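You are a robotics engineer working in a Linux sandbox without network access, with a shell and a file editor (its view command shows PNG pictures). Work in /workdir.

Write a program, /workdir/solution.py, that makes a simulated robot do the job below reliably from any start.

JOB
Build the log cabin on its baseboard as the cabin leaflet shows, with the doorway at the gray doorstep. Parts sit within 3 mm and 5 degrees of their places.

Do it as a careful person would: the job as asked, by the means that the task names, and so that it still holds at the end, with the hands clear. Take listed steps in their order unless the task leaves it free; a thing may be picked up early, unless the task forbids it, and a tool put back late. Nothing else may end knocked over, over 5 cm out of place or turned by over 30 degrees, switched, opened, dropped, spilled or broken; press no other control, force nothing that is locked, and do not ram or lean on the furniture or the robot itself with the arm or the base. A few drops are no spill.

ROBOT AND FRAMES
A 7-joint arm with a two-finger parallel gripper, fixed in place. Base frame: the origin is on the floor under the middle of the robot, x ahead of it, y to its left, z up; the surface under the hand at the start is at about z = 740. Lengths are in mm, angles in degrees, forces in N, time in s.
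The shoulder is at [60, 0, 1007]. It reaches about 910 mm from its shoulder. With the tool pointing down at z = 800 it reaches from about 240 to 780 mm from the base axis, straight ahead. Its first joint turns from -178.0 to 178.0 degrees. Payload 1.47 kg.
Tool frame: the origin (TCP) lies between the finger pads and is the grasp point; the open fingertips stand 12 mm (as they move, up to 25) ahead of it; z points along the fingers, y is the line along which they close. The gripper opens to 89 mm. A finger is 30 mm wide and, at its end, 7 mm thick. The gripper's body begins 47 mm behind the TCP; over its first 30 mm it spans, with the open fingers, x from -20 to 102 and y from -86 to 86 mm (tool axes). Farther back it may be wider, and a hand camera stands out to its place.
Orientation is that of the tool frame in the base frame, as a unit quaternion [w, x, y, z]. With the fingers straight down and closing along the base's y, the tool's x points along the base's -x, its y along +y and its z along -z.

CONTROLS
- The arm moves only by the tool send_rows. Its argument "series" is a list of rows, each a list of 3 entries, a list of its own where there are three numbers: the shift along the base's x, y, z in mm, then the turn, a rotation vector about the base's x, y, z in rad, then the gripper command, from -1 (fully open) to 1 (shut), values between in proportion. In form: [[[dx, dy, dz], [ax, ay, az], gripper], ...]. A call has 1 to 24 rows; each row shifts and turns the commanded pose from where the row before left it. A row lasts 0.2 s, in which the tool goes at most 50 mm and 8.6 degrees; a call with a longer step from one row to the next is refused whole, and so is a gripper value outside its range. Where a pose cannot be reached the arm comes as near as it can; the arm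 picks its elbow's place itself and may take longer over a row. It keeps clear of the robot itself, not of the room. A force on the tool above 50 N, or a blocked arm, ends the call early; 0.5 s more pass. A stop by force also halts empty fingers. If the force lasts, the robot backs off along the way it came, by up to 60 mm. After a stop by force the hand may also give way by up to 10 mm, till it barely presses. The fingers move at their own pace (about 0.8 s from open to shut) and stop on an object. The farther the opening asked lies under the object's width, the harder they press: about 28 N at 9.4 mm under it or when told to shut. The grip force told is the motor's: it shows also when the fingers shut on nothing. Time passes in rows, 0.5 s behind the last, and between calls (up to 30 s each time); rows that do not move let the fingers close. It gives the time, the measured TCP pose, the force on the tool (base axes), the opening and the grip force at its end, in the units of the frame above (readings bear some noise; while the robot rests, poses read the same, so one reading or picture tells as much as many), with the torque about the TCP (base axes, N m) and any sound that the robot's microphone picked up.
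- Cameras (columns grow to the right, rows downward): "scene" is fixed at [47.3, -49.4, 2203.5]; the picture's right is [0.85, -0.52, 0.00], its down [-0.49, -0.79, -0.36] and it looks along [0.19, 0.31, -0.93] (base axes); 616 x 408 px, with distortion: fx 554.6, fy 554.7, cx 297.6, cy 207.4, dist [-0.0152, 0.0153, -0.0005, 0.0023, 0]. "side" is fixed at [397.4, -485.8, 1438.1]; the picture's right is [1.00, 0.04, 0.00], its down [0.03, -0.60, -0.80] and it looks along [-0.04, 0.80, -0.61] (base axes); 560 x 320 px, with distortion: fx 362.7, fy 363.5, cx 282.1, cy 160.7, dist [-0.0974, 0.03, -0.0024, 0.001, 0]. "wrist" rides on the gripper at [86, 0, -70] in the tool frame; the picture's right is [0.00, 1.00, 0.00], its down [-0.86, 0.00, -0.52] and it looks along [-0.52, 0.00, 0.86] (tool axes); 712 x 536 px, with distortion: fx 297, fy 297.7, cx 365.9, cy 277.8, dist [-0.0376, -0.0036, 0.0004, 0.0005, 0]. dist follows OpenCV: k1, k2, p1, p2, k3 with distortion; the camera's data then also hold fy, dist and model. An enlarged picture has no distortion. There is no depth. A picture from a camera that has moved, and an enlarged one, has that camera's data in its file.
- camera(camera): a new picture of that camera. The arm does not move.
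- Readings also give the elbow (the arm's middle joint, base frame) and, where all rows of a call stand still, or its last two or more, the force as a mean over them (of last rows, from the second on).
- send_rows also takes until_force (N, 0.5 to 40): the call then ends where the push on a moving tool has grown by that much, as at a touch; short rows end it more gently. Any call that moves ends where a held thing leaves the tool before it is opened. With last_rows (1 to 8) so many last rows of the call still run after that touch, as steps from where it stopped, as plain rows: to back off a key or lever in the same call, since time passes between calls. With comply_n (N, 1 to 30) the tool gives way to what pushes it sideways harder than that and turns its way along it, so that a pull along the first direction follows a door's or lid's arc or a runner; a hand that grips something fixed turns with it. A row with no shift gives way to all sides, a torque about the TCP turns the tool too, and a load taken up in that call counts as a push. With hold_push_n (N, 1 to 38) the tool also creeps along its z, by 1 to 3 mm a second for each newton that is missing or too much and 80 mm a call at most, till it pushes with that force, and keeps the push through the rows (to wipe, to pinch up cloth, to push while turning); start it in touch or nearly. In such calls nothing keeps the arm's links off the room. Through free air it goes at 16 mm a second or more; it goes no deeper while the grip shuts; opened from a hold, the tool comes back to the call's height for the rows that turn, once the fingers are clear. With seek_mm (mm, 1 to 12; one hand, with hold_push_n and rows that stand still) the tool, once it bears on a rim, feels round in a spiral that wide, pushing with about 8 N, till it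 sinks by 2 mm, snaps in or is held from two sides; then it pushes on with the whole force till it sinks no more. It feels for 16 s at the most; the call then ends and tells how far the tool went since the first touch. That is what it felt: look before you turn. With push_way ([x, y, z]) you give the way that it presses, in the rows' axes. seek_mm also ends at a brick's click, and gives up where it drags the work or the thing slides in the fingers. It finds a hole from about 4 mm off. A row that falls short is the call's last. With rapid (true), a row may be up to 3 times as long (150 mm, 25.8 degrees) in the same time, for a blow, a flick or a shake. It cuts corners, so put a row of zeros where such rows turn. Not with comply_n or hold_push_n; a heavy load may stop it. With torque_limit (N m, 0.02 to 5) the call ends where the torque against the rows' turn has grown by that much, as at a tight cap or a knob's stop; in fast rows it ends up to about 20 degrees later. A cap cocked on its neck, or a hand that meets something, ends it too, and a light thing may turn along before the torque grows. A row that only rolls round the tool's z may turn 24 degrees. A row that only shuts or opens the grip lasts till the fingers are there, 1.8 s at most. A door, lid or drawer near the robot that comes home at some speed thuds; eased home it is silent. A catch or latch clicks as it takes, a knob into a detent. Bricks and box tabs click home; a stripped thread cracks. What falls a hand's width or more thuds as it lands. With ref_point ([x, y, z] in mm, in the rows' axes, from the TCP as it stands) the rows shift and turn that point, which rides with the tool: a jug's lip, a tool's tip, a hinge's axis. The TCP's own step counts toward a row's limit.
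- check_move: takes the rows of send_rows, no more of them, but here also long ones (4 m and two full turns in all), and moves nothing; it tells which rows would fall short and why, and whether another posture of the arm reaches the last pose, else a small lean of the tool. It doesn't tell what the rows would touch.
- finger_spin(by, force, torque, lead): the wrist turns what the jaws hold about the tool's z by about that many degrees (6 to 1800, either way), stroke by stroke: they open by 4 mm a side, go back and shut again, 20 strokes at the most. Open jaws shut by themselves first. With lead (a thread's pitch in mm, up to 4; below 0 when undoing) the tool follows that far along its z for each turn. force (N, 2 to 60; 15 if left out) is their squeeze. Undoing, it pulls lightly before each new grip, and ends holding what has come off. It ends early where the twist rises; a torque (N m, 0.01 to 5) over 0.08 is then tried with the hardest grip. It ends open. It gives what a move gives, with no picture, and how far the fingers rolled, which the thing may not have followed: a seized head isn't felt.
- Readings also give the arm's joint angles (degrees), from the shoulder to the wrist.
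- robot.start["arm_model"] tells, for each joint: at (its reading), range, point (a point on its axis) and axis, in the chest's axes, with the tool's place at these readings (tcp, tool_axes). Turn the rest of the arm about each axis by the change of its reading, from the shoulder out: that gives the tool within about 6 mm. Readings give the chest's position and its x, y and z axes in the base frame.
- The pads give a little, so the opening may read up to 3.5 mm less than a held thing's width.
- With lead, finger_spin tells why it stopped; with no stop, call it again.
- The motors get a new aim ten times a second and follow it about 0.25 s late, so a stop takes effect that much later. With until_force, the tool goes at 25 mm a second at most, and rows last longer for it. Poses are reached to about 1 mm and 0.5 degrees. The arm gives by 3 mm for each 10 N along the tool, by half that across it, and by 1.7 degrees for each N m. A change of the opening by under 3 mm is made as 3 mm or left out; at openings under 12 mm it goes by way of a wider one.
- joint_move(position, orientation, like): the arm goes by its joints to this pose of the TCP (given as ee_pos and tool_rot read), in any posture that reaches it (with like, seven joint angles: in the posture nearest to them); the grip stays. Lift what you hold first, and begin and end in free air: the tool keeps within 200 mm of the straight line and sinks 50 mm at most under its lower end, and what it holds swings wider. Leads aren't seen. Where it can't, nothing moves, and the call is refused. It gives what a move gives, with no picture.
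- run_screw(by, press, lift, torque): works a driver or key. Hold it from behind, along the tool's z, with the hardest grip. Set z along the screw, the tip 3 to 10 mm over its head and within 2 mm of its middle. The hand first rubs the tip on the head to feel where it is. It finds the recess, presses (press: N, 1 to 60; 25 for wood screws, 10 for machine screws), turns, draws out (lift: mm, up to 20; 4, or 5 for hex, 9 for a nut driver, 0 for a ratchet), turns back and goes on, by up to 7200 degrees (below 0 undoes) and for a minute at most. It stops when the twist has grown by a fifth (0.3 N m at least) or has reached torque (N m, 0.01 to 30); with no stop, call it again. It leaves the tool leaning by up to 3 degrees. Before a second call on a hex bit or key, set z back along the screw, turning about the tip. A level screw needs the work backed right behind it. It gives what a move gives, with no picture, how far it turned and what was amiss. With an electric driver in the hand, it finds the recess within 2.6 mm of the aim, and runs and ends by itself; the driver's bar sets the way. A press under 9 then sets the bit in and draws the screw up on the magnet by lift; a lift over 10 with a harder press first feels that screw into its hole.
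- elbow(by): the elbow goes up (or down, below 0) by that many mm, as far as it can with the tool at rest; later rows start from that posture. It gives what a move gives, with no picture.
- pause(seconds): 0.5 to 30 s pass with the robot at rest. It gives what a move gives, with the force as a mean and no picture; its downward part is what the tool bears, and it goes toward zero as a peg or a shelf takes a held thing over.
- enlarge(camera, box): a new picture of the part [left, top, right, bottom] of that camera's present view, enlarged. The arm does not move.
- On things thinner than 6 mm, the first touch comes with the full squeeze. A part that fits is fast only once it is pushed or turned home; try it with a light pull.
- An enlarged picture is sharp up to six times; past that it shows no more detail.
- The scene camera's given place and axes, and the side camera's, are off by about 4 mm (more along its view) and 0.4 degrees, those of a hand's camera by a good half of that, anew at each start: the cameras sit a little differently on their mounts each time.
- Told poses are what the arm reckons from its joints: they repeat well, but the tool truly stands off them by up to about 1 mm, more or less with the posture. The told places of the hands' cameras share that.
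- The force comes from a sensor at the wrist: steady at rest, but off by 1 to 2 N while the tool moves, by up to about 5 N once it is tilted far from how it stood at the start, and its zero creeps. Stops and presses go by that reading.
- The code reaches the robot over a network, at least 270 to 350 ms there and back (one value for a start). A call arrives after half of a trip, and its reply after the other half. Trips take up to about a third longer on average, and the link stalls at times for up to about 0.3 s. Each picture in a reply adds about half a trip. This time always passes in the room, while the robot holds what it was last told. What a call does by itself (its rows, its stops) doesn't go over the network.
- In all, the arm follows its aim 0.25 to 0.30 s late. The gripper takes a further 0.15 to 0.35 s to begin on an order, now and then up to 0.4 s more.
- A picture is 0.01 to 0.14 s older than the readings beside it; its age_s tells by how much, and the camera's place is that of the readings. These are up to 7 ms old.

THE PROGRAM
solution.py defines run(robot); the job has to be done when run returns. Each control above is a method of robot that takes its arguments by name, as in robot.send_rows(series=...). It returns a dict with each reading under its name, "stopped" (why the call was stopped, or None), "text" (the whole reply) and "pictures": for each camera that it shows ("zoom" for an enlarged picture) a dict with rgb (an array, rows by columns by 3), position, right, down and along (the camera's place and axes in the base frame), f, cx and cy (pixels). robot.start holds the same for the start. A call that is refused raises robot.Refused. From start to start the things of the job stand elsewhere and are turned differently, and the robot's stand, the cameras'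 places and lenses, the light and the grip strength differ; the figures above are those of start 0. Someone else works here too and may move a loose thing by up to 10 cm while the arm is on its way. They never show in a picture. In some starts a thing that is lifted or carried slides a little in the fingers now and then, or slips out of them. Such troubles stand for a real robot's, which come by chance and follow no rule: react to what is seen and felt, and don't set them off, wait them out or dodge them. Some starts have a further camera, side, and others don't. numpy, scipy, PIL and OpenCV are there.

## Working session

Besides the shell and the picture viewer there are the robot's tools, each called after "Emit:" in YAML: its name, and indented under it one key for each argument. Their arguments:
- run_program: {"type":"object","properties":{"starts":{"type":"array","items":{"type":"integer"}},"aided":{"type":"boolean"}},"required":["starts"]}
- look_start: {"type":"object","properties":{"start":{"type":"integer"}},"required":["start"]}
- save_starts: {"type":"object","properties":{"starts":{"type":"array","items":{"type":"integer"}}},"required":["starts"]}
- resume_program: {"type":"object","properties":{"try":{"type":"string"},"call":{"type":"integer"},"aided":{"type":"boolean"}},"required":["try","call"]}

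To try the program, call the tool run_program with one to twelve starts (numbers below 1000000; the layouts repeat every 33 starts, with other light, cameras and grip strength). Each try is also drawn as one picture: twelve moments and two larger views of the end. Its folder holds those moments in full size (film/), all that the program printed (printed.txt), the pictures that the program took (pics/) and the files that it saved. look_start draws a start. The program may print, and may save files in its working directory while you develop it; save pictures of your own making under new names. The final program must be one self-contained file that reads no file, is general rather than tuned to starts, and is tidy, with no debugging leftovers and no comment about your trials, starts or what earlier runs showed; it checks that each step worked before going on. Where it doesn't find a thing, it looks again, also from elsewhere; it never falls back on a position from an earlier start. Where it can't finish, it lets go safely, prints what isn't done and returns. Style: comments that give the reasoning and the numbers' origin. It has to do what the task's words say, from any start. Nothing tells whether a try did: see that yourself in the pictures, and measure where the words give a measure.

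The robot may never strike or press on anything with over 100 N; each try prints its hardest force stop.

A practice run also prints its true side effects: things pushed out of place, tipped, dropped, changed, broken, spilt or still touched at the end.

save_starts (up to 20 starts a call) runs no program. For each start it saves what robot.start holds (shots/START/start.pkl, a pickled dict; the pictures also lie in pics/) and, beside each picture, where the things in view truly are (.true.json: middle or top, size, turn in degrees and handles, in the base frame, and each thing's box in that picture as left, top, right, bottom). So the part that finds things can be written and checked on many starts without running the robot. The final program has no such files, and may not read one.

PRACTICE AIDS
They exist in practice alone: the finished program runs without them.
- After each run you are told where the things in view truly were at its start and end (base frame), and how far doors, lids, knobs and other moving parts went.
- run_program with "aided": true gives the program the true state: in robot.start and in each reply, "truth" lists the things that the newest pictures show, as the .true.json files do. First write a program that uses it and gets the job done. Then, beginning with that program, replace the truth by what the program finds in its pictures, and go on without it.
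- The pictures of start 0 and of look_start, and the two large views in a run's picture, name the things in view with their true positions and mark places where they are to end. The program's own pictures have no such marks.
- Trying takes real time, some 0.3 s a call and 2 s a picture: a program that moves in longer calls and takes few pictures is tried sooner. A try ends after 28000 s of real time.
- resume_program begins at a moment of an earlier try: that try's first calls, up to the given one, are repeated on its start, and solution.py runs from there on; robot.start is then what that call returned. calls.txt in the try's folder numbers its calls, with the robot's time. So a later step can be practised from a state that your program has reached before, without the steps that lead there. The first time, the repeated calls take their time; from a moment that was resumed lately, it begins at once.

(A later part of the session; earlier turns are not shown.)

Emit:
run_program:
  starts: [99,100,101,102,103,104,105,106,107,108,109,110]

```text
start 99: the program ran to its end; ended at 1380 s after 764 calls; force stops 0; side effects: none; picture: runs/051_start99/film.png
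truly, at the start (base frame, mm): cabin baseboard middle [309.0, 384.0, 755.0], turned -64.0 degrees; end wall log middle [-76.0, 570.0, 759.0], turned -72.0 degrees; end wall log middle [45.0, 472.0, 759.0], turned -45.0 degrees; doorway log middle [189.0, 540.0, 759.0], turned 102.0 degrees; doorway log middle [247.0, 622.0, 759.0], turned 45.0 degrees; long wall log middle [11.0, 704.0, 759.0], turned -42.0 degrees; end wall log middle [-27.0, 607.0, 759.0], turned -45.0 degrees; end wall log middle [76.0, 503.0, 759.0], turned -45.0 degrees; doorway log middle [580.0, 30.0, 759.0], turned 86.0 degrees; doorway log middle [672.0, 129.0, 759.0], turned 95.0 degrees; long wall log middle [92.0, 679.0, 759.0], turned -45.0 degrees; end wall log middle [5.0, 639.0, 759.0], turned -45.0 degrees; end wall log middle [108.0, 535.0, 759.0], turned -45.0 degrees; long wall log middle [70.0, 750.0, 759.0], turned -42.0 degrees; long wall log middle [156.0, 742.0, 759.0], turned -45.0 degrees; cabin gable middle [568.0, 265.0, 775.0], turned -48.0 degrees
truly, at the end (base frame, mm): cabin baseboard middle [309.0, 384.0, 755.0], turned -64.0 degrees; end wall log middle [350.0, 320.0, 790.0], turned -154.0 degrees; end wall log middle [283.0, 456.0, 771.0], turned -154.0 degrees; doorway log middle [307.0, 319.0, 780.0], turned 116.0 degrees; doorway log middle [307.0, 319.0, 800.0], turned 116.0 degrees; long wall log middle [350.0, 404.0, 800.0], turned -64.0 degrees; end wall log middle [283.0, 456.0, 809.0], turned -154.0 degrees; end wall log middle [350.0, 320.0, 771.0], turned -154.0 degrees; doorway log middle [257.0, 423.0, 780.0], turned -64.0 degrees; doorway log middle [257.0, 422.0, 800.0], turned -64.0 degrees; long wall log middle [350.0, 404.0, 780.0],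 turned -64.0 degrees; end wall log middle [350.0, 320.0, 809.0], turned -154.0 degrees; end wall log middle [282.0, 456.0, 790.0], turned -154.0 degrees; long wall log middle [282.0, 371.0, 819.0], turned 116.0 degrees; long wall log middle [350.0, 404.0, 819.0], turned 116.0 degrees; cabin gable middle [282.0, 456.0, 845.0], turned 26.0 degrees
The cabin is built; each part was seen in its seat.

start 100: the program ran to its end; ended at 2216 s after 1304 calls; force stops 0; side effects: none; picture: runs/051_start100/film.png
truly, at the start (base frame, mm): cabin baseboard middle [410.0, 372.0, 755.0], turned -43.0 degrees; end wall log middle [-14.0, 467.0, 747.0], turned -50.0 degrees; end wall log middle [137.0, 392.0, 759.0], turned 127.0 degrees; doorway log middle [329.0, 482.0, 747.0], turned -130.0 degrees; doorway log middle [322.0, 563.0, 759.0], turned 48.0 degrees; long wall log middle [133.0, 577.0, 759.0], turned -42.0 degrees; end wall log middle [49.0, 532.0, 759.0], turned -42.0 degrees; end wall log middle [158.0, 435.0, 759.0], turned -42.0 degrees; doorway log middle [566.0, -98.0, 750.0], turned -37.0 degrees; doorway log middle [738.0, 26.0, 747.0], turned 65.0 degrees; long wall log middle [163.0, 611.0, 759.0], turned -42.0 degrees; end wall log middle [79.0, 566.0, 759.0], turned -42.0 degrees; end wall log middle [188.0, 469.0, 759.0], turned -42.0 degrees; long wall log middle [193.0, 645.0, 759.0], turned -42.0 degrees; long wall log middle [251.0, 718.0, 747.0], turned -40.0 degrees; cabin gable middle [619.0, 227.0, 775.0], turned -44.0 degrees
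truly, at the end (base frame, mm): cabin baseboard middle [410.0, 372.0, 755.0], turned -43.0 degrees; end wall log middle [471.0, 326.0, 809.0], turned -133.0 degrees; end wall log middle [360.0, 430.0, 771.0], turned 47.0 degrees; doorway log middle [348.0, 389.0, 800.0], turned -43.0 degrees; doorway log middle [432.0, 310.0, 780.0], turned 136.0 degrees; long wall log middle [441.0, 406.0, 780.0], turned 137.0 degrees; end wall log middle [472.0, 326.0, 790.0], turned -133.0 degrees; end wall log middle [471.0, 326.0, 771.0], turned -133.0 degrees; doorway log middle [348.0, 389.0, 780.0], turned -43.0 degrees; doorway log middle [432.0, 311.0, 800.0], turned 137.0 degrees; long wall log middle [441.0, 406.0, 800.0], turned 137.0 degrees; end wall log middle [359.0, 429.0, 809.0], turned -133.0 degrees; end wall log middle [360.0, 430.0, 790.0], turned -132.0 degrees; long wall log middle [440.0, 405.0, 819.0], turned 137.0 degrees; long wall log middle [388.0, 349.0, 819.0], turned 137.0 degrees; cabin gable middle [358.0, 429.0, 845.0], turned 47.0 degrees
With 12 parts to go: the doorway log isn't where it was seen.
With 3 parts to go: stopped in row 24: the held thing left the tool; the commanded pose is now the measured one.
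With 2 parts to go: stopped in row 4: the held thing left the tool; the commanded pose is now the measured one.
With 2 parts to go: the fingers shut to 0 mm on the roof slat.
With 2 parts to go: the roof slat isn't where it was seen.
With 2 parts to go: the roof slat isn't where it was seen.
The cabin is built; each part was seen in its seat.

start 101: the program ran to its end; ended at 1476 s after 831 calls; force stops 0; side effects: none; picture: runs/051_start101/film.png
truly, at the start (base frame, mm): cabin baseboard middle [449.0, 179.0, 755.0], turned -95.0 degrees; end wall log middle [315.0, 542.0, 759.0], turned -89.0 degrees; end wall log middle [317.0, 396.0, 759.0], turned -89.0 degrees; doorway log middle [468.0, 362.0, 759.0], turned 1.0 degrees; doorway log middle [568.0, 363.0, 759.0], turned 1.0 degrees; long wall log middle [451.0, 511.0, 759.0], turned -89.0 degrees; end wall log middle [360.0, 543.0, 759.0], turned -89.0 degrees; end wall log middle [362.0, 397.0, 759.0], turned -89.0 degrees; doorway log middle [364.0, -301.0, 753.0], turned -131.0 degrees; doorway log middle [408.0, -255.0, 759.0], turned -96.0 degrees; long wall log middle [496.0, 512.0, 759.0], turned -89.0 degrees; end wall log middle [414.0, 620.0, 758.0], turned -81.0 degrees; end wall log middle [407.0, 398.0, 759.0], turned -89.0 degrees; long wall log middle [535.0, 536.0, 759.0], turned -90.0 degrees; long wall log middle [586.0, 513.0, 759.0], turned -89.0 degrees; cabin gable middle [537.0, -177.0, 775.0], turned 94.0 degrees
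truly, at the end (base frame, mm): cabin baseboard middle [449.0, 179.0, 755.0], turned -95.0 degrees; end wall log middle [450.0, 103.0, 790.0], turned 175.0 degrees; end wall log middle [464.0, 254.0, 771.0], turned 175.0 degrees; doorway log middle [414.0, 124.0, 780.0], turned 84.0 degrees; doorway log middle [424.0, 239.0, 800.0], turned -95.0 degrees; long wall log middle [495.0, 175.0, 780.0], turned -95.0 degrees; end wall log middle [463.0, 254.0, 809.0], turned 175.0 degrees; end wall log middle [451.0, 103.0, 771.0], turned 175.0 degrees; doorway log middle [414.0, 125.0, 800.0], turned 84.0 degrees; doorway log middle [424.0, 239.0, 780.0], turned -95.0 degrees; long wall log middle [495.0, 175.0, 800.0], turned -95.0 degrees; end wall log middle [450.0, 103.0, 809.0], turned 175.0 degrees; end wall log middle [463.0, 253.0, 790.0], turned 175.0 degrees; long wall log middle [494.0, 175.0, 819.0], turned 85.0 degrees; long wall log middle [419.0, 182.0, 819.0], turned -95.0 degrees; cabin gable middle [463.0, 254.0, 845.0], turned 175.0 degrees
With 19 parts to go: the fingers shut to 0 mm on the end log.
With 19 parts to go: the end log isn't where it was seen.
The cabin is built; each part was seen in its seat.

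start 102: the program ran to its end; ended at 1374 s after 795 calls; force stops 0; side effects: none; picture: runs/051_start102/film.png
truly, at the start (base frame, mm): cabin baseboard middle [304.0, 470.0, 755.0], turned -49.0 degrees; end wall log middle [-100.0, 597.0, 759.0], turned -43.0 degrees; end wall log middle [7.0, 497.0, 759.0], turned -43.0 degrees; doorway log middle [132.0, 627.0, 759.0], turned -40.0 degrees; doorway log middle [204.0, 655.0, 759.0], turned 47.0 degrees; long wall log middle [16.0, 673.0, 759.0], turned -43.0 degrees; end wall log middle [-69.0, 630.0, 759.0], turned -43.0 degrees; end wall log middle [37.0, 530.0, 759.0], turned -43.0 degrees; doorway log middle [545.0, 65.0, 759.0], turned 115.0 degrees; doorway log middle [648.0, 170.0, 759.0], turned 99.0 degrees; long wall log middle [-7.0, 774.0, 759.0], turned 140.0 degrees; end wall log middle [-39.0, 662.0, 759.0], turned -43.0 degrees; end wall log middle [68.0, 563.0, 759.0], turned -43.0 degrees; long wall log middle [78.0, 739.0, 759.0], turned -43.0 degrees; long wall log middle [108.0, 772.0, 759.0], turned -43.0 degrees; cabin gable middle [523.0, 296.0, 775.0], turned -46.0 degrees
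truly, at the end (base frame, mm): cabin baseboard middle [304.0, 470.0, 755.0], turned -49.0 degrees; end wall log middle [360.0, 418.0, 790.0], turned -139.0 degrees; end wall log middle [260.0, 532.0, 771.0], turned -139.0 degrees; doorway log middle [243.0, 493.0, 800.0], turned -49.0 degrees; doorway log middle [319.0, 407.0, 800.0], turned 131.0 degrees; long wall log middle [338.0, 500.0, 780.0], turned 131.0 degrees; end wall log middle [260.0, 532.0, 809.0], turned -139.0 degrees; end wall log middle [360.0, 418.0, 771.0], turned -139.0 degrees; doorway log middle [243.0, 493.0, 780.0], turned -49.0 degrees; doorway log middle [319.0, 407.0, 780.0], turned 131.0 degrees; long wall log middle [281.0, 450.0, 819.0], turned -49.0 degrees; end wall log middle [360.0, 417.0, 809.0], turned -139.0 degrees; end wall log middle [260.0, 532.0, 790.0], turned -139.0 degrees; long wall log middle [338.0, 500.0, 800.0], turned 131.0 degrees; long wall log middle [339.0, 500.0, 819.0], turned 131.0 degrees; cabin gable middle [260.0, 532.0, 845.0], turned 41.0 degrees
With 18 parts to go: the long log isn't where it was seen.
With 18 parts to go: the long log isn't where it was seen.
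The cabin is built; each part was seen in its seat.

start 103: the program ran to its end; ended at 1327 s after 772 calls; force stops 0; side effects: none; picture: runs/051_start103/film.png
truly, at the start (base frame, mm): cabin baseboard middle [473.0, -29.0, 755.0], turned -89.0 degrees; end wall log middle [309.0, 331.0, 759.0], turned -88.0 degrees; end wall log middle [314.0, 185.0, 759.0], turned -88.0 degrees; doorway log middle [465.0, 153.0, 759.0], turned 2.0 degrees; doorway log middle [565.0, 156.0, 759.0], turned 2.0 degrees; long wall log middle [447.0, 379.0, 759.0], turned -87.0 degrees; end wall log middle [354.0, 332.0, 759.0], turned -88.0 degrees; end wall log middle [346.0, 188.0, 759.0], turned 94.0 degrees; doorway log middle [391.0, -458.0, 759.0], turned -130.0 degrees; doorway log middle [525.0, -457.0, 759.0], turned -134.0 degrees; long wall log middle [490.0, 304.0, 759.0], turned -88.0 degrees; end wall log middle [414.0, 370.0, 759.0], turned -83.0 degrees; end wall log middle [404.0, 188.0, 759.0], turned -88.0 degrees; long wall log middle [535.0, 305.0, 759.0], turned -88.0 degrees; long wall log middle [580.0, 307.0, 759.0], turned -88.0 degrees; cabin gable middle [551.0, -278.0, 775.0], turned -93.0 degrees
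truly, at the end (base frame, mm): cabin baseboard middle [473.0, -29.0, 755.0], turned -89.0 degrees; end wall log middle [482.0, -105.0, 790.0], turned -179.0 degrees; end wall log middle [481.0, 48.0, 771.0], turned -179.0 degrees; doorway log middle [443.0, 28.0, 780.0], turned -89.0 degrees; doorway log middle [444.0, -87.0, 780.0], turned 90.0 degrees; long wall log middle [520.0, -28.0, 800.0], turned 90.0 degrees; end wall log middle [481.0, 47.0, 809.0], turned -180.0 degrees; end wall log middle [483.0, -105.0, 771.0], turned 1.0 degrees; doorway log middle [443.0, 28.0, 800.0], turned -90.0 degrees; doorway log middle [444.0, -86.0, 800.0], turned 90.0 degrees; long wall log middle [520.0, -28.0, 780.0], turned 91.0 degrees; end wall log middle [482.0, -104.0, 809.0], turned -180.0 degrees; end wall log middle [481.0, 47.0, 790.0], turned -179.0 degrees; long wall log middle [519.0, -28.0, 819.0], turned 90.0 degrees; long wall log middle [444.0, -29.0, 819.0], turned 91.0 degrees; cabin gable middle [480.0, 47.0, 845.0], turned 0.0 degrees
The cabin is built; each part was seen in its seat.

start 104: the program ran to its end; ended at 1317 s after 752 calls; force stops 0; side effects: none; picture: runs/051_start104/film.png
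truly, at the start (base frame, mm): cabin baseboard middle [389.0, 404.0, 755.0], turned -49.0 degrees; end wall log middle [-27.0, 523.0, 759.0], turned -43.0 degrees; end wall log middle [61.0, 418.0, 759.0], turned -71.0 degrees; doorway log middle [218.0, 496.0, 759.0], turned -80.0 degrees; doorway log middle [277.0, 584.0, 759.0], turned 47.0 degrees; long wall log middle [89.0, 600.0, 759.0], turned -43.0 degrees; end wall log middle [3.0, 556.0, 759.0], turned -43.0 degrees; end wall log middle [111.0, 458.0, 759.0], turned -43.0 degrees; doorway log middle [488.0, -24.0, 750.0], turned 141.0 degrees; doorway log middle [585.0, 15.0, 759.0], turned -80.0 degrees; long wall log middle [119.0, 634.0, 759.0], turned -43.0 degrees; end wall log middle [34.0, 590.0, 759.0], turned -43.0 degrees; end wall log middle [141.0, 491.0, 759.0], turned -43.0 degrees; long wall log middle [149.0, 667.0, 759.0], turned -43.0 degrees; long wall log middle [180.0, 700.0, 759.0], turned -43.0 degrees; cabin gable middle [587.0, 255.0, 775.0], turned -45.0 degrees
truly, at the end (base frame, mm): cabin baseboard middle [389.0, 404.0, 755.0], turned -49.0 degrees; end wall log middle [444.0, 352.0, 790.0], turned -139.0 degrees; end wall log middle [344.0, 466.0, 771.0], turned -139.0 degrees; doorway log middle [403.0, 341.0, 780.0], turned 131.0 degrees; doorway log middle [404.0, 341.0, 800.0], turned 131.0 degrees; long wall log middle [423.0, 434.0, 780.0], turned 131.0 degrees; end wall log middle [345.0, 466.0, 809.0], turned -139.0 degrees; end wall log middle [444.0, 352.0, 771.0], turned -139.0 degrees; doorway log middle [328.0, 427.0, 780.0], turned -49.0 degrees; doorway log middle [328.0, 427.0, 800.0], turned -49.0 degrees; long wall log middle [423.0, 434.0, 800.0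], turned 131.0 degrees; end wall log middle [445.0, 352.0, 809.0], turned -139.0 degrees; end wall log middle [344.0, 466.0, 790.0], turned -139.0 degrees; long wall log middle [423.0, 434.0, 819.0], turned 131.0 degrees; long wall log middle [366.0, 384.0, 819.0], turned 131.0 degrees; cabin gable middle [345.0, 466.0, 845.0], turned 41.0 degrees
The cabin is built; each part was seen in its seat.

start 105: the program ran to its end; ended at 1481 s after 838 calls; force stops 0; side effects: none; picture: runs/051_start105/film.png
truly, at the start (base frame, mm): cabin baseboard middle [446.0, 372.0, 755.0], turned -46.0 degrees; end wall log middle [2.0, 563.0, 759.0], turned -21.0 degrees; end wall log middle [166.0, 426.0, 759.0], turned -43.0 degrees; doorway log middle [341.0, 512.0, 759.0], turned -147.0 degrees; doorway log middle [364.0, 583.0, 759.0], turned 47.0 degrees; long wall log middle [175.0, 602.0, 759.0], turned -43.0 degrees; end wall log middle [90.0, 559.0, 759.0], turned -43.0 degrees; end wall log middle [197.0, 459.0, 759.0], turned -43.0 degrees; doorway log middle [699.0, 26.0, 759.0], turned -111.0 degrees; doorway log middle [803.0, 101.0, 759.0], turned -178.0 degrees; long wall log middle [206.0, 635.0, 759.0], turned -43.0 degrees; end wall log middle [121.0, 592.0, 759.0], turned -43.0 degrees; end wall log middle [227.0, 492.0, 759.0], turned -43.0 degrees; long wall log middle [237.0, 668.0, 759.0], turned -43.0 degrees; long wall log middle [268.0, 701.0, 759.0], turned -43.0 degrees; cabin gable middle [669.0, 240.0, 775.0], turned -48.0 degrees
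truly, at the end (base frame, mm): cabin baseboard middle [446.0, 372.0, 755.0], turned -46.0 degrees; end wall log middle [399.0, 431.0, 809.0], turned -136.0 degrees; end wall log middle [399.0, 432.0, 771.0], turned -136.0 degrees; doorway log middle [385.0, 392.0, 780.0], turned -45.0 degrees; doorway log middle [385.0, 392.0, 800.0], turned -46.0 degrees; long wall log middle [478.0, 404.0, 780.0], turned 134.0 degrees; end wall log middle [505.0, 323.0, 790.0], turned -135.0 degrees; end wall log middle [505.0, 323.0, 771.0], turned -136.0 degrees; doorway log middle [465.0, 309.0, 780.0], turned 134.0 degrees; doorway log middle [464.0, 309.0, 800.0], turned 134.0 degrees; long wall log middle [479.0, 404.0, 800.0], turned 134.0 degrees; end wall log middle [505.0, 323.0, 809.0], turned -136.0 degrees; end wall log middle [399.0, 432.0, 790.0], turned -135.0 degrees; long wall log middle [479.0, 403.0, 819.0], turned 134.0 degrees; long wall log middle [425.0, 350.0, 819.0], turned 134.0 degrees; cabin gable middle [399.0, 430.0, 845.0], turned 44.0 degrees
The cabin is built; each part was seen in its seat.

start 106: the program ran to its end; ended at 2679 s after 1592 calls; force stops 0; side effects: none; picture: runs/051_start106/film.png
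truly, at the start (base frame, mm): cabin baseboard middle [399.0, -50.0, 755.0], turned -101.0 degrees; end wall log middle [269.0, 334.0, 759.0], turned -88.0 degrees; end wall log middle [274.0, 188.0, 759.0], turned -88.0 degrees; doorway log middle [425.0, 156.0, 759.0], turned 2.0 degrees; doorway log middle [525.0, 159.0, 759.0], turned 2.0 degrees; long wall log middle [405.0, 306.0, 759.0], turned -88.0 degrees; end wall log middle [314.0, 400.0, 759.0], turned -86.0 degrees; end wall log middle [313.0, 197.0, 759.0], turned -84.0 degrees; doorway log middle [235.0, -482.0, 755.0], turned 132.0 degrees; doorway log middle [381.0, -471.0, 759.0], turned 35.0 degrees; long wall log middle [450.0, 307.0, 759.0], turned -88.0 degrees; end wall log middle [359.0, 337.0, 759.0], turned -88.0 degrees; end wall log middle [364.0, 191.0, 759.0], turned -88.0 degrees; long wall log middle [495.0, 308.0, 759.0], turned -88.0 degrees; long wall log middle [548.0, 398.0, 759.0], turned 76.0 degrees; cabin gable middle [492.0, -302.0, 775.0], turned -85.0 degrees
truly, at the end (base frame, mm): cabin baseboard middle [399.0, -50.0, 755.0], turned -100.0 degrees; end wall log middle [392.0, -126.0, 790.0], turned 170.0 degrees; end wall log middle [420.0, 23.0, 771.0], turned 170.0 degrees; doorway log middle [379.0, 11.0, 780.0], turned -100.0 degrees; doorway log middle [359.0, -101.0, 780.0], turned 79.0 degrees; long wall log middle [428.0, 307.0, 756.0], turned -90.0 degrees; end wall log middle [392.0, -127.0, 810.0], turned 169.0 degrees; end wall log middle [393.0, -127.0, 771.0], turned 169.0 degrees; doorway log middle [379.0, 12.0, 800.0], turned -101.0 degrees; doorway log middle [359.0, -102.0, 800.0], turned 79.0 degrees; long wall log middle [443.0, -58.0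, 780.0], turned 80.0 degrees; end wall log middle [420.0, 23.0, 810.0], turned 169.0 degrees; end wall log middle [420.0, 23.0, 790.0], turned 170.0 degrees; long wall log middle [475.0, 217.0, 766.0], turned -24.0 degrees; long wall log middle [443.0, -59.0, 800.0], turned -100.0 degrees; cabin gable middle [492.0, -302.0, 775.0], turned -85.0 degrees
With 18 parts to go: stopped in row 4: the held thing left the tool; the commanded pose is now the measured one.
With 18 parts to go: the long log isn't where it was seen.
With 18 parts to go: the long log isn't where it was seen.
With 18 parts to go: the fingers shut to 0 mm on the long log.
With 18 parts to go: stopped in row 9: the held thing left the tool; the commanded pose is now the measured one.
With 16 parts to go: the fingers shut to 0 mm on the doorway log.
With 16 parts to go: the doorway log isn't where it was seen.
With 8 parts to go: the long log isn't where it was seen.
With 8 parts to go: the long log isn't where it was seen.
With 8 parts to go: the long log isn't where it was seen.
With 8 parts to go: the long log isn't where it was seen.
With 8 parts to go: the long log isn't where it was seen.
With 8 parts to go: the long log isn't where it was seen.
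With 8 parts to go: the long log isn't where it was seen.
With 8 parts to go: the long log isn't where it was seen.
With 8 parts to go: the long log isn't where it was seen.
With 8 parts to go: the long log isn't where it was seen.
Not done: the back long log of course 6 isn't in; the front long log of course 6 isn't in; the left gable of course 7 isn't in; the right gable of course 7 isn't in; the lower back roof slat isn't in; the lower front roof slat isn't in; the upper back roof slat isn't in; the upper front roof slat isn't in.

start 107: the program ran to its end; ended at 2423 s after 1423 calls; force stops 0; side effects: none; picture: runs/051_start107/film.png
truly, at the start (base frame, mm): cabin baseboard middle [318.0, 417.0, 755.0], turned -45.0 degrees; end wall log middle [-83.0, 587.0, 759.0], turned -47.0 degrees; end wall log middle [56.0, 463.0, 759.0], turned -45.0 degrees; doorway log middle [188.0, 544.0, 759.0], turned 45.0 degrees; doorway log middle [258.0, 615.0, 759.0], turned 45.0 degrees; long wall log middle [71.0, 639.0, 759.0], turned -45.0 degrees; end wall log middle [-16.0, 598.0, 759.0], turned -45.0 degrees; end wall log middle [88.0, 495.0, 759.0], turned -45.0 degrees; doorway log middle [524.0, 40.0, 759.0], turned 49.0 degrees; doorway log middle [591.0, 115.0, 759.0], turned 49.0 degrees; long wall log middle [103.0, 671.0, 759.0], turned -45.0 degrees; end wall log middle [16.0, 630.0, 759.0], turned -45.0 degrees; end wall log middle [119.0, 527.0, 759.0], turned -45.0 degrees; long wall log middle [134.0, 703.0, 759.0], turned -45.0 degrees; long wall log middle [166.0, 735.0, 759.0], turned -45.0 degrees; cabin gable middle [534.0, 292.0, 775.0], turned -41.0 degrees
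truly, at the end (base frame, mm): cabin baseboard middle [318.0, 417.0, 755.0], turned -45.0 degrees; end wall log middle [270.0, 476.0, 809.0], turned -135.0 degrees; end wall log middle [270.0, 476.0, 771.0], turned -135.0 degrees; doorway log middle [257.0, 435.0, 800.0], turned -46.0 degrees; doorway log middle [338.0, 355.0, 800.0], turned 134.0 degrees; long wall log middle [351.0, 449.0, 780.0], turned 135.0 degrees; end wall log middle [378.0, 369.0, 790.0], turned -135.0 degrees; end wall log middle [378.0, 369.0, 771.0], turned -135.0 degrees; doorway log middle [256.0, 436.0, 780.0], turned -45.0 degrees; doorway log middle [338.0, 355.0, 780.0], turned 134.0 degrees; long wall log middle [351.0, 449.0, 800.0], turned 135.0 degrees; end wall log middle [377.0, 368.0, 809.0], turned -135.0 degrees; end wall log middle [270.0, 475.0, 790.0], turned -135.0 degrees; long wall log middle [350.0, 449.0, 819.0], turned 135.0 degrees; long wall log middle [297.0, 396.0, 819.0], turned 135.0 degrees; cabin gable middle [270.0, 477.0, 845.0], turned 45.0 degrees
With 14 parts to go: the end log isn't where it was seen.
With 14 parts to go: the end log isn't where it was seen.
With 14 parts to go: the end log isn't where it was seen.
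With 14 parts to go: the end log isn't where it was seen.
With 14 parts to go: the end log isn't where it was seen.
With 14 parts to go: the end log isn't where it was seen.
With 14 parts to go: the end log isn't where it was seen.
With 14 parts to go: the end log isn't where it was seen.
With 14 parts to go: the end log isn't where it was seen.
With 11 parts to go: the doorway log isn't where it was seen.
With 11 parts to go: the doorway log isn't where it was seen.
The cabin is built; each part was seen in its seat.

start 108: the program ran to its end; ended at 1831 s after 1088 calls; force stops 0; side effects: none; picture: runs/051_start108/film.png
truly, at the start (base frame, mm): cabin baseboard middle [506.0, 106.0, 755.0], turned -94.0 degrees; end wall log middle [293.0, 548.0, 759.0], turned -131.0 degrees; end wall log middle [315.0, 352.0, 759.0], turned -90.0 degrees; doorway log middle [507.0, 296.0, 759.0], turned 91.0 degrees; doorway log middle [561.0, 261.0, 747.0], turned 167.0 degrees; long wall log middle [450.0, 465.0, 759.0], turned -90.0 degrees; end wall log middle [360.0, 498.0, 759.0], turned -90.0 degrees; end wall log middle [360.0, 352.0, 759.0], turned -90.0 degrees; doorway log middle [301.0, -335.0, 759.0], turned 60.0 degrees; doorway log middle [390.0, -338.0, 759.0], turned -161.0 degrees; long wall log middle [495.0, 465.0, 759.0], turned -90.0 degrees; end wall log middle [405.0, 498.0, 759.0], turned -90.0 degrees; end wall log middle [405.0, 352.0, 759.0], turned -90.0 degrees; long wall log middle [540.0, 465.0, 759.0], turned -90.0 degrees; long wall log middle [585.0, 465.0, 759.0], turned -90.0 degrees; cabin gable middle [530.0, -140.0, 775.0], turned -87.0 degrees
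truly, at the end (base frame, mm): cabin baseboard middle [453.0, 95.0, 755.0], turned -94.0 degrees; end wall log middle [465.0, 171.0, 809.0], turned 176.0 degrees; end wall log middle [456.0, 19.0, 771.0], turned -4.0 degrees; doorway log middle [426.0, 155.0, 800.0], turned -93.0 degrees; doorway log middle [419.0, 40.0, 800.0], turned 85.0 degrees; long wall log middle [498.0, 92.0, 780.0], turned 86.0 degrees; end wall log middle [455.0, 19.0, 790.0], turned 176.0 degrees; end wall log middle [466.0, 170.0, 771.0], turned 176.0 degrees; doorway log middle [426.0, 154.0, 780.0], turned -94.0 degrees; doorway log middle [419.0, 40.0, 780.0], turned 86.0 degrees; long wall log middle [498.0, 93.0, 800.0], turned 86.0 degrees; end wall log middle [455.0, 19.0, 809.0], turned 176.0 degrees; end wall log middle [465.0, 170.0, 790.0], turned 176.0 degrees; long wall log middle [499.0, 92.0, 819.0], turned 86.0 degrees; long wall log middle [423.0, 97.0, 819.0], turned 86.0 degrees; cabin gable middle [466.0, 170.0, 845.0], turned -4.0 degrees
With 20 parts to go: the baseboard isn't where it was seen.
With 17 parts to go: stopped in row 4: the held thing left the tool; the commanded pose is now the measured one.
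With 15 parts to go: stopped in row 5: the held thing left the tool; the commanded pose is now the measured one.
With 12 parts to go: the doorway log has slid in the fingers.
With 5 parts to go: the gable has slid in the fingers.
With 5 parts to go: the gable isn't where it was seen.
The cabin is built; each part was seen in its seat.

start 109: the program ran to its end; ended at 1776 s after 985 calls; force stops 0; side effects: none; picture: runs/051_start109/film.png
truly, at the start (base frame, mm): cabin baseboard middle [500.0, 122.0, 755.0], turned -85.0 degrees; end wall log middle [314.0, 550.0, 759.0], turned -94.0 degrees; end wall log middle [316.0, 346.0, 759.0], turned -91.0 degrees; doorway log middle [466.0, 307.0, 759.0], turned -1.0 degrees; doorway log middle [566.0, 305.0, 759.0], turned -1.0 degrees; long wall log middle [453.0, 457.0, 759.0], turned -91.0 degrees; end wall log middle [365.0, 532.0, 759.0], turned 75.0 degrees; end wall log middle [361.0, 345.0, 759.0], turned -91.0 degrees; doorway log middle [374.0, -322.0, 759.0], turned 9.0 degrees; doorway log middle [569.0, -310.0, 759.0], turned 93.0 degrees; long wall log middle [498.0, 456.0, 759.0], turned -91.0 degrees; end wall log middle [408.0, 490.0, 759.0], turned -91.0 degrees; end wall log middle [406.0, 345.0, 759.0], turned -91.0 degrees; long wall log middle [543.0, 456.0, 759.0], turned -91.0 degrees; long wall log middle [588.0, 455.0, 759.0], turned -91.0 degrees; cabin gable middle [532.0, -137.0, 775.0], turned -85.0 degrees
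truly, at the end (base frame, mm): cabin baseboard middle [500.0, 122.0, 755.0], turned -85.0 degrees; end wall log middle [502.0, 198.0, 809.0], turned -175.0 degrees; end wall log middle [502.0, 197.0, 771.0], turned -175.0 degrees; doorway log middle [475.0, 62.0, 780.0], turned 94.0 degrees; doorway log middle [465.0, 176.0, 800.0], turned -85.0 degrees; long wall log middle [546.0, 125.0, 780.0], turned 95.0 degrees; end wall log middle [515.0, 47.0, 809.0], turned 5.0 degrees; end wall log middle [515.0, 46.0, 771.0], turned -175.0 degrees; doorway log middle [465.0, 176.0, 780.0], turned -85.0 degrees; doorway log middle [475.0, 62.0, 800.0], turned 94.0 degrees; long wall log middle [546.0, 126.0, 800.0], turned 95.0 degrees; end wall log middle [515.0, 47.0, 790.0], turned -175.0 degrees; end wall log middle [502.0, 198.0, 790.0], turned -175.0 degrees; long wall log middle [546.0, 126.0, 819.0], turned 95.0 degrees; long wall log middle [470.0, 120.0, 819.0], turned 95.0 degrees; cabin gable middle [501.0, 198.0, 845.0], turned 5.0 degrees
With 4 parts to go: stopped in row 9: the held thing left the tool; the commanded pose is now the measured one.
With 3 parts to go: the roof slat isn't where it was seen.
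With 3 parts to go: the roof slat isn't where it was seen.
The cabin is built; each part was seen in its seat.

start 110: the program ran to its end; ended at 2017 s after 1197 calls; force stops 0; side effects: none; picture: runs/051_start110/film.png
truly, at the start (base frame, mm): cabin baseboard middle [444.0, 115.0, 755.0], turned -87.0 degrees; end wall log middle [253.0, 485.0, 759.0], turned 83.0 degrees; end wall log middle [265.0, 352.0, 759.0], turned -90.0 degrees; doorway log middle [467.0, 263.0, 750.0], turned -2.0 degrees; doorway log middle [515.0, 315.0, 759.0], turned 0.0 degrees; long wall log middle [400.0, 465.0, 759.0], turned -90.0 degrees; end wall log middle [310.0, 498.0, 759.0], turned -90.0 degrees; end wall log middle [310.0, 352.0, 759.0], turned -90.0 degrees; doorway log middle [220.0, -342.0, 747.0], turned 118.0 degrees; doorway log middle [364.0, -334.0, 750.0], turned 2.0 degrees; long wall log middle [445.0, 465.0, 759.0], turned -90.0 degrees; end wall log middle [355.0, 498.0, 759.0], turned -90.0 degrees; end wall log middle [355.0, 352.0, 759.0], turned -90.0 degrees; long wall log middle [490.0, 465.0, 759.0], turned -90.0 degrees; long wall log middle [553.0, 536.0, 759.0], turned -69.0 degrees; cabin gable middle [491.0, -129.0, 775.0], turned -90.0 degrees
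truly, at the end (base frame, mm): cabin baseboard middle [444.0, 115.0, 755.0], turned -87.0 degrees; end wall log middle [456.0, 39.0, 790.0], turned 3.0 degrees; end wall log middle [449.0, 191.0, 771.0], turned -177.0 degrees; doorway log middle [417.0, 56.0, 780.0], turned 92.0 degrees; doorway log middle [411.0, 170.0, 800.0], turned -86.0 degrees; long wall log middle [490.0, 117.0, 780.0], turned 93.0 degrees; end wall log middle [448.0, 191.0, 809.0], turned -177.0 degrees; end wall log middle [448.0, 191.0, 790.0], turned -177.0 degrees; doorway log middle [417.0, 56.0, 800.0], turned 92.0 degrees; doorway log middle [411.0, 171.0, 780.0], turned -87.0 degrees; long wall log middle [490.0, 117.0, 800.0], turned 93.0 degrees; end wall log middle [456.0, 39.0, 809.0], turned -177.0 degrees; end wall log middle [456.0, 40.0, 771.0], turned 3.0 degrees; long wall log middle [489.0, 117.0, 819.0], turned 93.0 degrees; long wall log middle [413.0, 113.0, 819.0], turned 93.0 degrees; cabin gable middle [447.0, 191.0, 845.0], turned 3.0 degrees
With 19 parts to go: the end log isn't where it was seen.
With 19 parts to go: the end log isn't where it was seen.
With 4 parts to go: stopped in row 5: the held thing left the tool; the commanded pose is now the measured one.
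With 3 parts to go: the roof slat slipped out.
With 3 parts to go: stopped in row 1: the held thing left the tool; the commanded pose is now the measured one.
With 3 parts to go: the roof slat has slid in the fingers.
With 3 parts to go: the roof slat slipped out.
With 2 parts to go: stopped in row 5: the held thing left the tool; the commanded pose is now the measured one.
The cabin is built; each part was seen in its seat.
```

```bash
cd /workdir; grep -v "line_up\|^   h " runs/051_start106/log.txt | cut -c1-230 | grep -n "" | sed -n '4,45p;75,150p'
```

```text
4:67 map base [399.  -49.5 755.6] yaw -100.5 pitch -0.0 roll 0.0 m 0.74 mount [1.37, -1.3, -0.01, 0.16, 0.09, 0.06] tz 740.1 boards 2 lumps 3 rails 4 {'long': 4, 'end': 6, 'slat': 4, 'door': 4, 'gable': 2}
5:67 fetch left end log of course 1
6:73  examine end [274.5 189.3 758.9] yaw 91.8 pitch -0.0 roll -0.0 m 0.61
7:82  pick end [274.5 189.7 758.9] yaw 91.8 pitch -0.0 roll -0.0 m 0.71 hold [ 0.   0.  17.7] lean 0 open 26.4 -> 14.5
8:104 == left end log of course 1 off 0.25 [-0.3  0.  -0.7  0.   0.1  0.3] m 0.62 t 188
9:104 fetch right end log of course 1
10:110  examine end [313.5 197.6 758.8] yaw 96.5 pitch -0.0 roll -0.0 m 0.65
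11:119  pick end [313.1 198.  758.9] yaw 96.5 pitch -0.0 roll -0.0 m 0.73 hold [ 0.   0.  17.7] lean 0 open 26.4 -> 14.5
12:134 == right end log of course 1 off 0.09 [ 0.  -0.1  0.  -0.1  0.1 -0.4] m 0.64 t 238
13:134 fetch back long log of course 2
14:141  examine long [405.6 307.  758.9] yaw 91.8 pitch 0.0 roll 0.0 m 0.61
15:   ! 150 send_rows stopped in row 4: the held thing left the tool; the commanded pose is now the measured one [-0.3, 0.5, -0.1]
16:   SLIP at [404.6 314.  826.6] t 265.2 since grip 3.2 opening 0.0
17:TROUBLE With 18 parts to go: stopped in row 4: the held thing left the tool; the commanded pose is now the measured one.
18:151  stock: missing {'long': 1} surplus {}
19:186  stock done: missing {} surplus {} []
20:186 fetch back long log of course 2
21:192 == left end log of course 1 off 0.18 [-0.5 -0.2  0.1  0.   0.1  0.3] m 0.65 t 330
22:199 == right end log of course 1 off 0.12 [-0.  -0.   0.4 -0.1  0.2 -0.4] m 0.65 t 340
23:199 fetch back long log of course 2
24:206  examine long [452.5 308.4 758.8] yaw 90.3 pitch -0.0 roll 0.0 m 0.53
25:TROUBLE With 18 parts to go: the long log isn't where it was seen.
26:211  stock: missing {} surplus {}
27:   unwind 231 [85.2, -16.0, -126.0, 85.4, -13.1, 85.0, 9.0] [-47.8, 10.5, -2.2, 85.5, 0.5, 84.1, -0.4] clock: 394.7
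28:ee_pos: [402.7, -403.8, 1080.0]
29:tool_rot: [-0.0
30:249  stock done: missing {} surplus {} []
31:249 fetch back long log of course 2
32:255  examine long [452.3 308.5 758.8] yaw 90.3 pitch 0.0 roll 0.0 m 0.54
33:TROUBLE With 18 parts to go: the long log isn't where it was seen.
34:261  stock: missing {} surplus {}
35:   short: from [ 389.4  -72.3 1049.7   -1.8    8.4  -18.1] [-47.2, -43.0, 18.6, 141.6, 31.0, 70.8, -38.4] 
36:   to [ 389.7  157.8 1049.7   -1.8    8.5  -18.1] strain 0.00 
37:   at [ 389.   -71.3 1049.8   -1.8    8.3  -18.1] [-47.1, -43.1, 18.7, 141.7, 31.0, 70.8, -38.3] [1.6, -0.5, 0.4]
38:   short: from [ 389.   -71.3 1049.8   -1.8    8.3  -18.1] [-47.1, -43.1, 18.7, 141.7, 31.0, 70.8, -38.3] 
39:   to [ 389.7  157.8 1049.7   -1.8    8.5  -18.1] strain 0.00 
40:   at [ 388.9  -69.9 1049.8   -1.8    8.3  -18.1] [-47.0, -43.3, 18.8, 141.8, 31.1, 70.8, -38.1] [2.1, -0.4, 0.2]
41:   short: from [ 388.9  -69.9 1049.8   -1.8    8.3  -18.1] [-47.0, -43.3, 18.8, 141.8, 31.1, 70.8, -38.1] 
42:   to [ 389.7  157.8 1049.7   -1.8    8.5  -18.1] strain 0.00 
43:   at [ 389.   -68.5 1049.8   -1.8    8.3  -18.1] [-46.8, -43.5, 18.9, 141.9, 31.2, 70.9, -37.9] [2.0, -0.4, 0.3]
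44:   unwind 294 [-47.7, 13.5, 42.1, 85.4, -9.3, 84.5, 6.2] [-11.8, 10.7, 0.0, 85.3, 0.0, 84.3, 0.0] clock: 495.7
45:ee_pos: [578.4, -107.9, 1079.4]
75:453 fetch back long log of course 2
76:460  examine long [449.2 345.  758.8] yaw 90.9 pitch -0.0 roll 0.0 m 0.46
77:469  pick long [449.1 344.1 758.8] yaw 91.0 pitch 0.0 roll 0.0 m 0.52 hold [-87.    0.   17.7] lean 0 open 34.4 -> 14.5
78:476  put long [259.3 494.5 750.6] yaw -0.0 pitch -0.2 roll -0.1 m 0.52
79:476 fetch back long log of course 2
80:482  examine long [259.8 494.9 749.8] yaw -0.2 pitch 0.0 roll -0.0 m 0.70
81:491  pick long [258.8 494.7 749.8] yaw -0.3 pitch 0.0 roll -0.0 m 0.71 hold [-7.   0.  17.7] lean 0 open 26.4 -> 14.5
82:509 == back long log of course 2 off 0.24 [ 0.  -0.5  0.5  0.   0.1 -0.1] m 0.78 t 877
83:509 fetch left doorway log of course 2
84:516  examine door [425.2 157.1 758.8] yaw -178.2 pitch -0.0 roll -0.0 m 0.76
85:525  pick door [425.3 157.7 758.8] yaw -178.0 pitch -0.0 roll -0.0 m 0.64 hold [13.   0.  17.7] lean 0 open 26.4 -> 14.5
86:541 == left doorway log of course 2 off 0.32 [-0.6 -0.4  0.7 -0.   0.7  0.1] m 0.77 t 933
87:541 fetch right doorway log of course 2
88:548  examine door [525.4 159.4 758.8] yaw -179.3 pitch -0.0 roll 0.0 m 0.73
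89:TROUBLE With 16 parts to go: the fingers shut to 0 mm on the doorway log.
90:559 fetch right doorway log of course 2
91:TROUBLE With 16 parts to go: the doorway log isn't where it was seen.
92:567  stock: missing {'door': 1} surplus {}
93:   unwind 571 [-79.7, -12.5, 140.9, 86.2, 7.8, 83.9, -5.4] [64.4, 10.6, 2.7, 85.4, -0.6, 84.0, 0.6] clock: 990.5
94:ee_pos: [269.8, 486.3, 1079.9]
95:tool_rot: [0.001
96:622  stock done: missing {} surplus {} []
97:622 fetch right doorway log of course 2
98:628 == back long log of course 2 off 0.24 [ 0.  -0.4  0.6  0.   0.1 -0.1] m 0.79 t 1081
99:634 == left doorway log of course 2 off 0.20 [-0.5 -0.3  0.1 -0.   0.6  0.1] m 0.77 t 1088
100:634 fetch right doorway log of course 2
101:640  examine door [432.7 159.3 758.8] yaw -179.6 pitch -0.0 roll -0.0 m 0.77
102:649  pick door [432.9 159.8 758.8] yaw -179.4 pitch -0.0 roll -0.0 m 0.66 hold [13.   0.  17.7] lean 0 open 26.4 -> 14.5
103:672 == right doorway log of course 2 off 0.22 [-0.1  0.5  0.5 -0.   0.5 -0.3] m 0.74 t 1159
104:672 fetch left end log of course 3
105:678  examine end [364.3 192.2 758.8] yaw 91.8 pitch 0.0 roll -0.0 m 0.63
106:687  pick end [364.3 192.6 758.8] yaw 91.8 pitch 0.0 roll -0.0 m 0.70 hold [ 0.   0.  17.7] lean 0 open 26.4 -> 14.5
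107:702 == left end log of course 3 off 0.12 [ 0.  -0.3  0.2  0.2  0.2  0.2] m 0.75 t 1210
108:702 fetch right end log of course 3
109:709  examine end [269.7 335.8 758.8] yaw 91.8 pitch 0.0 roll -0.0 m 0.66
110:718  pick end [269.6 335.6 758.8] yaw 91.8 pitch 0.0 roll -0.0 m 0.71 hold [ 0.   0.  17.7] lean 0 open 26.4 -> 14.5
111:736 == right end log of course 3 off 0.16 [-0.5 -0.1  0.  -0.2  0.1  0. ] m 0.74 t 1267
112:736 fetch back long log of course 4
113:744  examine long [548.9 399.7 758.8] yaw 75.7 pitch -0.0 roll 0.0 m 0.63
114:753  pick long [548.5 399.6 758.8] yaw 75.5 pitch -0.0 roll 0.0 m 0.65 hold [-7.   0.  17.7] lean 0 open 26.4 -> 14.5
115:770 == back long log of course 4 off 0.24 [ 0.6 -0.1  0.4  0.   0.1  0.2] m 0.79 t 1327
116:770 fetch left doorway log of course 4
117:777  examine door [ 235.5 -481.2  755. ] yaw -47.8 pitch 7.3 roll -0.0 m 0.64
118:786  pick door [ 235.4 -481.2  755. ] yaw -47.5 pitch 7.3 roll -0.0 m 0.71 hold [23.   0.  17.7] lean 7 open 26.4 -> 14.5
119:810 == left doorway log of course 4 off 0.25 [ 0.2  0.7  0.2 -0.1  0.2 -0.1] m 0.76 t 1393
120:810 fetch right doorway log of course 4
121:817  examine door [ 381.3 -469.9  758.9] yaw -144.4 pitch -0.0 roll -0.0 m 0.72
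122:826  pick door [ 381.4 -469.7  758.9] yaw -144.6 pitch -0.0 roll -0.0 m 0.66 hold [13.   0.  17.7] lean 0 open 26.4 -> 14.5
123:844 == right doorway log of course 4 off 0.15 [ 0.3  0.   0.4  0.   0.6 -0.4] m 0.74 t 1451
124:844 fetch left end log of course 5
125:851  examine end [359.5 338.6 758.8] yaw 91.8 pitch 0.0 roll 0.0 m 0.60
126:860  pick end [359.4 338.2 758.8] yaw 91.7 pitch 0.0 roll 0.0 m 0.69 hold [ 0.   0.  17.7] lean 0 open 26.4 -> 14.5
127:877 == left end log of course 5 off 0.11 [ 0.3 -0.   0.1  0.1  0.2 -0.2] m 0.75 t 1506
128:877 fetch right end log of course 5
129:884  examine end [314.4 401.3 758.8] yaw 93.8 pitch 0.0 roll 0.0 m 0.63
130:894  pick end [314.3 401.2 758.8] yaw 93.6 pitch 0.0 roll 0.0 m 0.67 hold [ 0.   0.  17.7] lean 0 open 26.4 -> 14.5
131:910 == right end log of course 5 off 0.19 [-0.2 -0.5  0.   0.1  0.1 -0.2] m 0.74 t 1561
132:910 fetch back long log of course 6
133:TROUBLE With 8 parts to go: the long log isn't where it was seen.
134:918  stock: missing {'long': 1} surplus {}
135:969  stock done: missing {} surplus {} []
136:969 fetch back long log of course 6
137:975 == left end log of course 5 off 0.12 [ 0.3  0.   0.1  0.1  0.2 -0.2] m 0.75 t 1667
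138:981 == right end log of course 5 off 0.18 [-0.1 -0.5  0.2  0.1  0.2 -0.2] m 0.74 t 1676
139:981 fetch back long log of course 6
140:TROUBLE With 8 parts to go: the long log isn't where it was seen.
141:988  stock: missing {'long': 1} surplus {}
142:1044  stock done: missing {} surplus {} []
143:1044 fetch back long log of course 6
144:1051 == left end log of course 5 off 0.18 [ 0.4 -0.  -0.3  0.1  0.2 -0.2] m 0.73 t 1789
145:1058 == right end log of course 5 off 0.18 [-0.  -0.5  0.   0.1  0.2 -0.2] m 0.74 t 1799
146:1058 fetch back long log of course 6
147:TROUBLE With 8 parts to go: the long log isn't where it was seen.
148:1065  stock: missing {'long': 1} surplus {}
149:1119  stock done: missing {} surplus {} []
150:1119 fetch back long log of course 6
```

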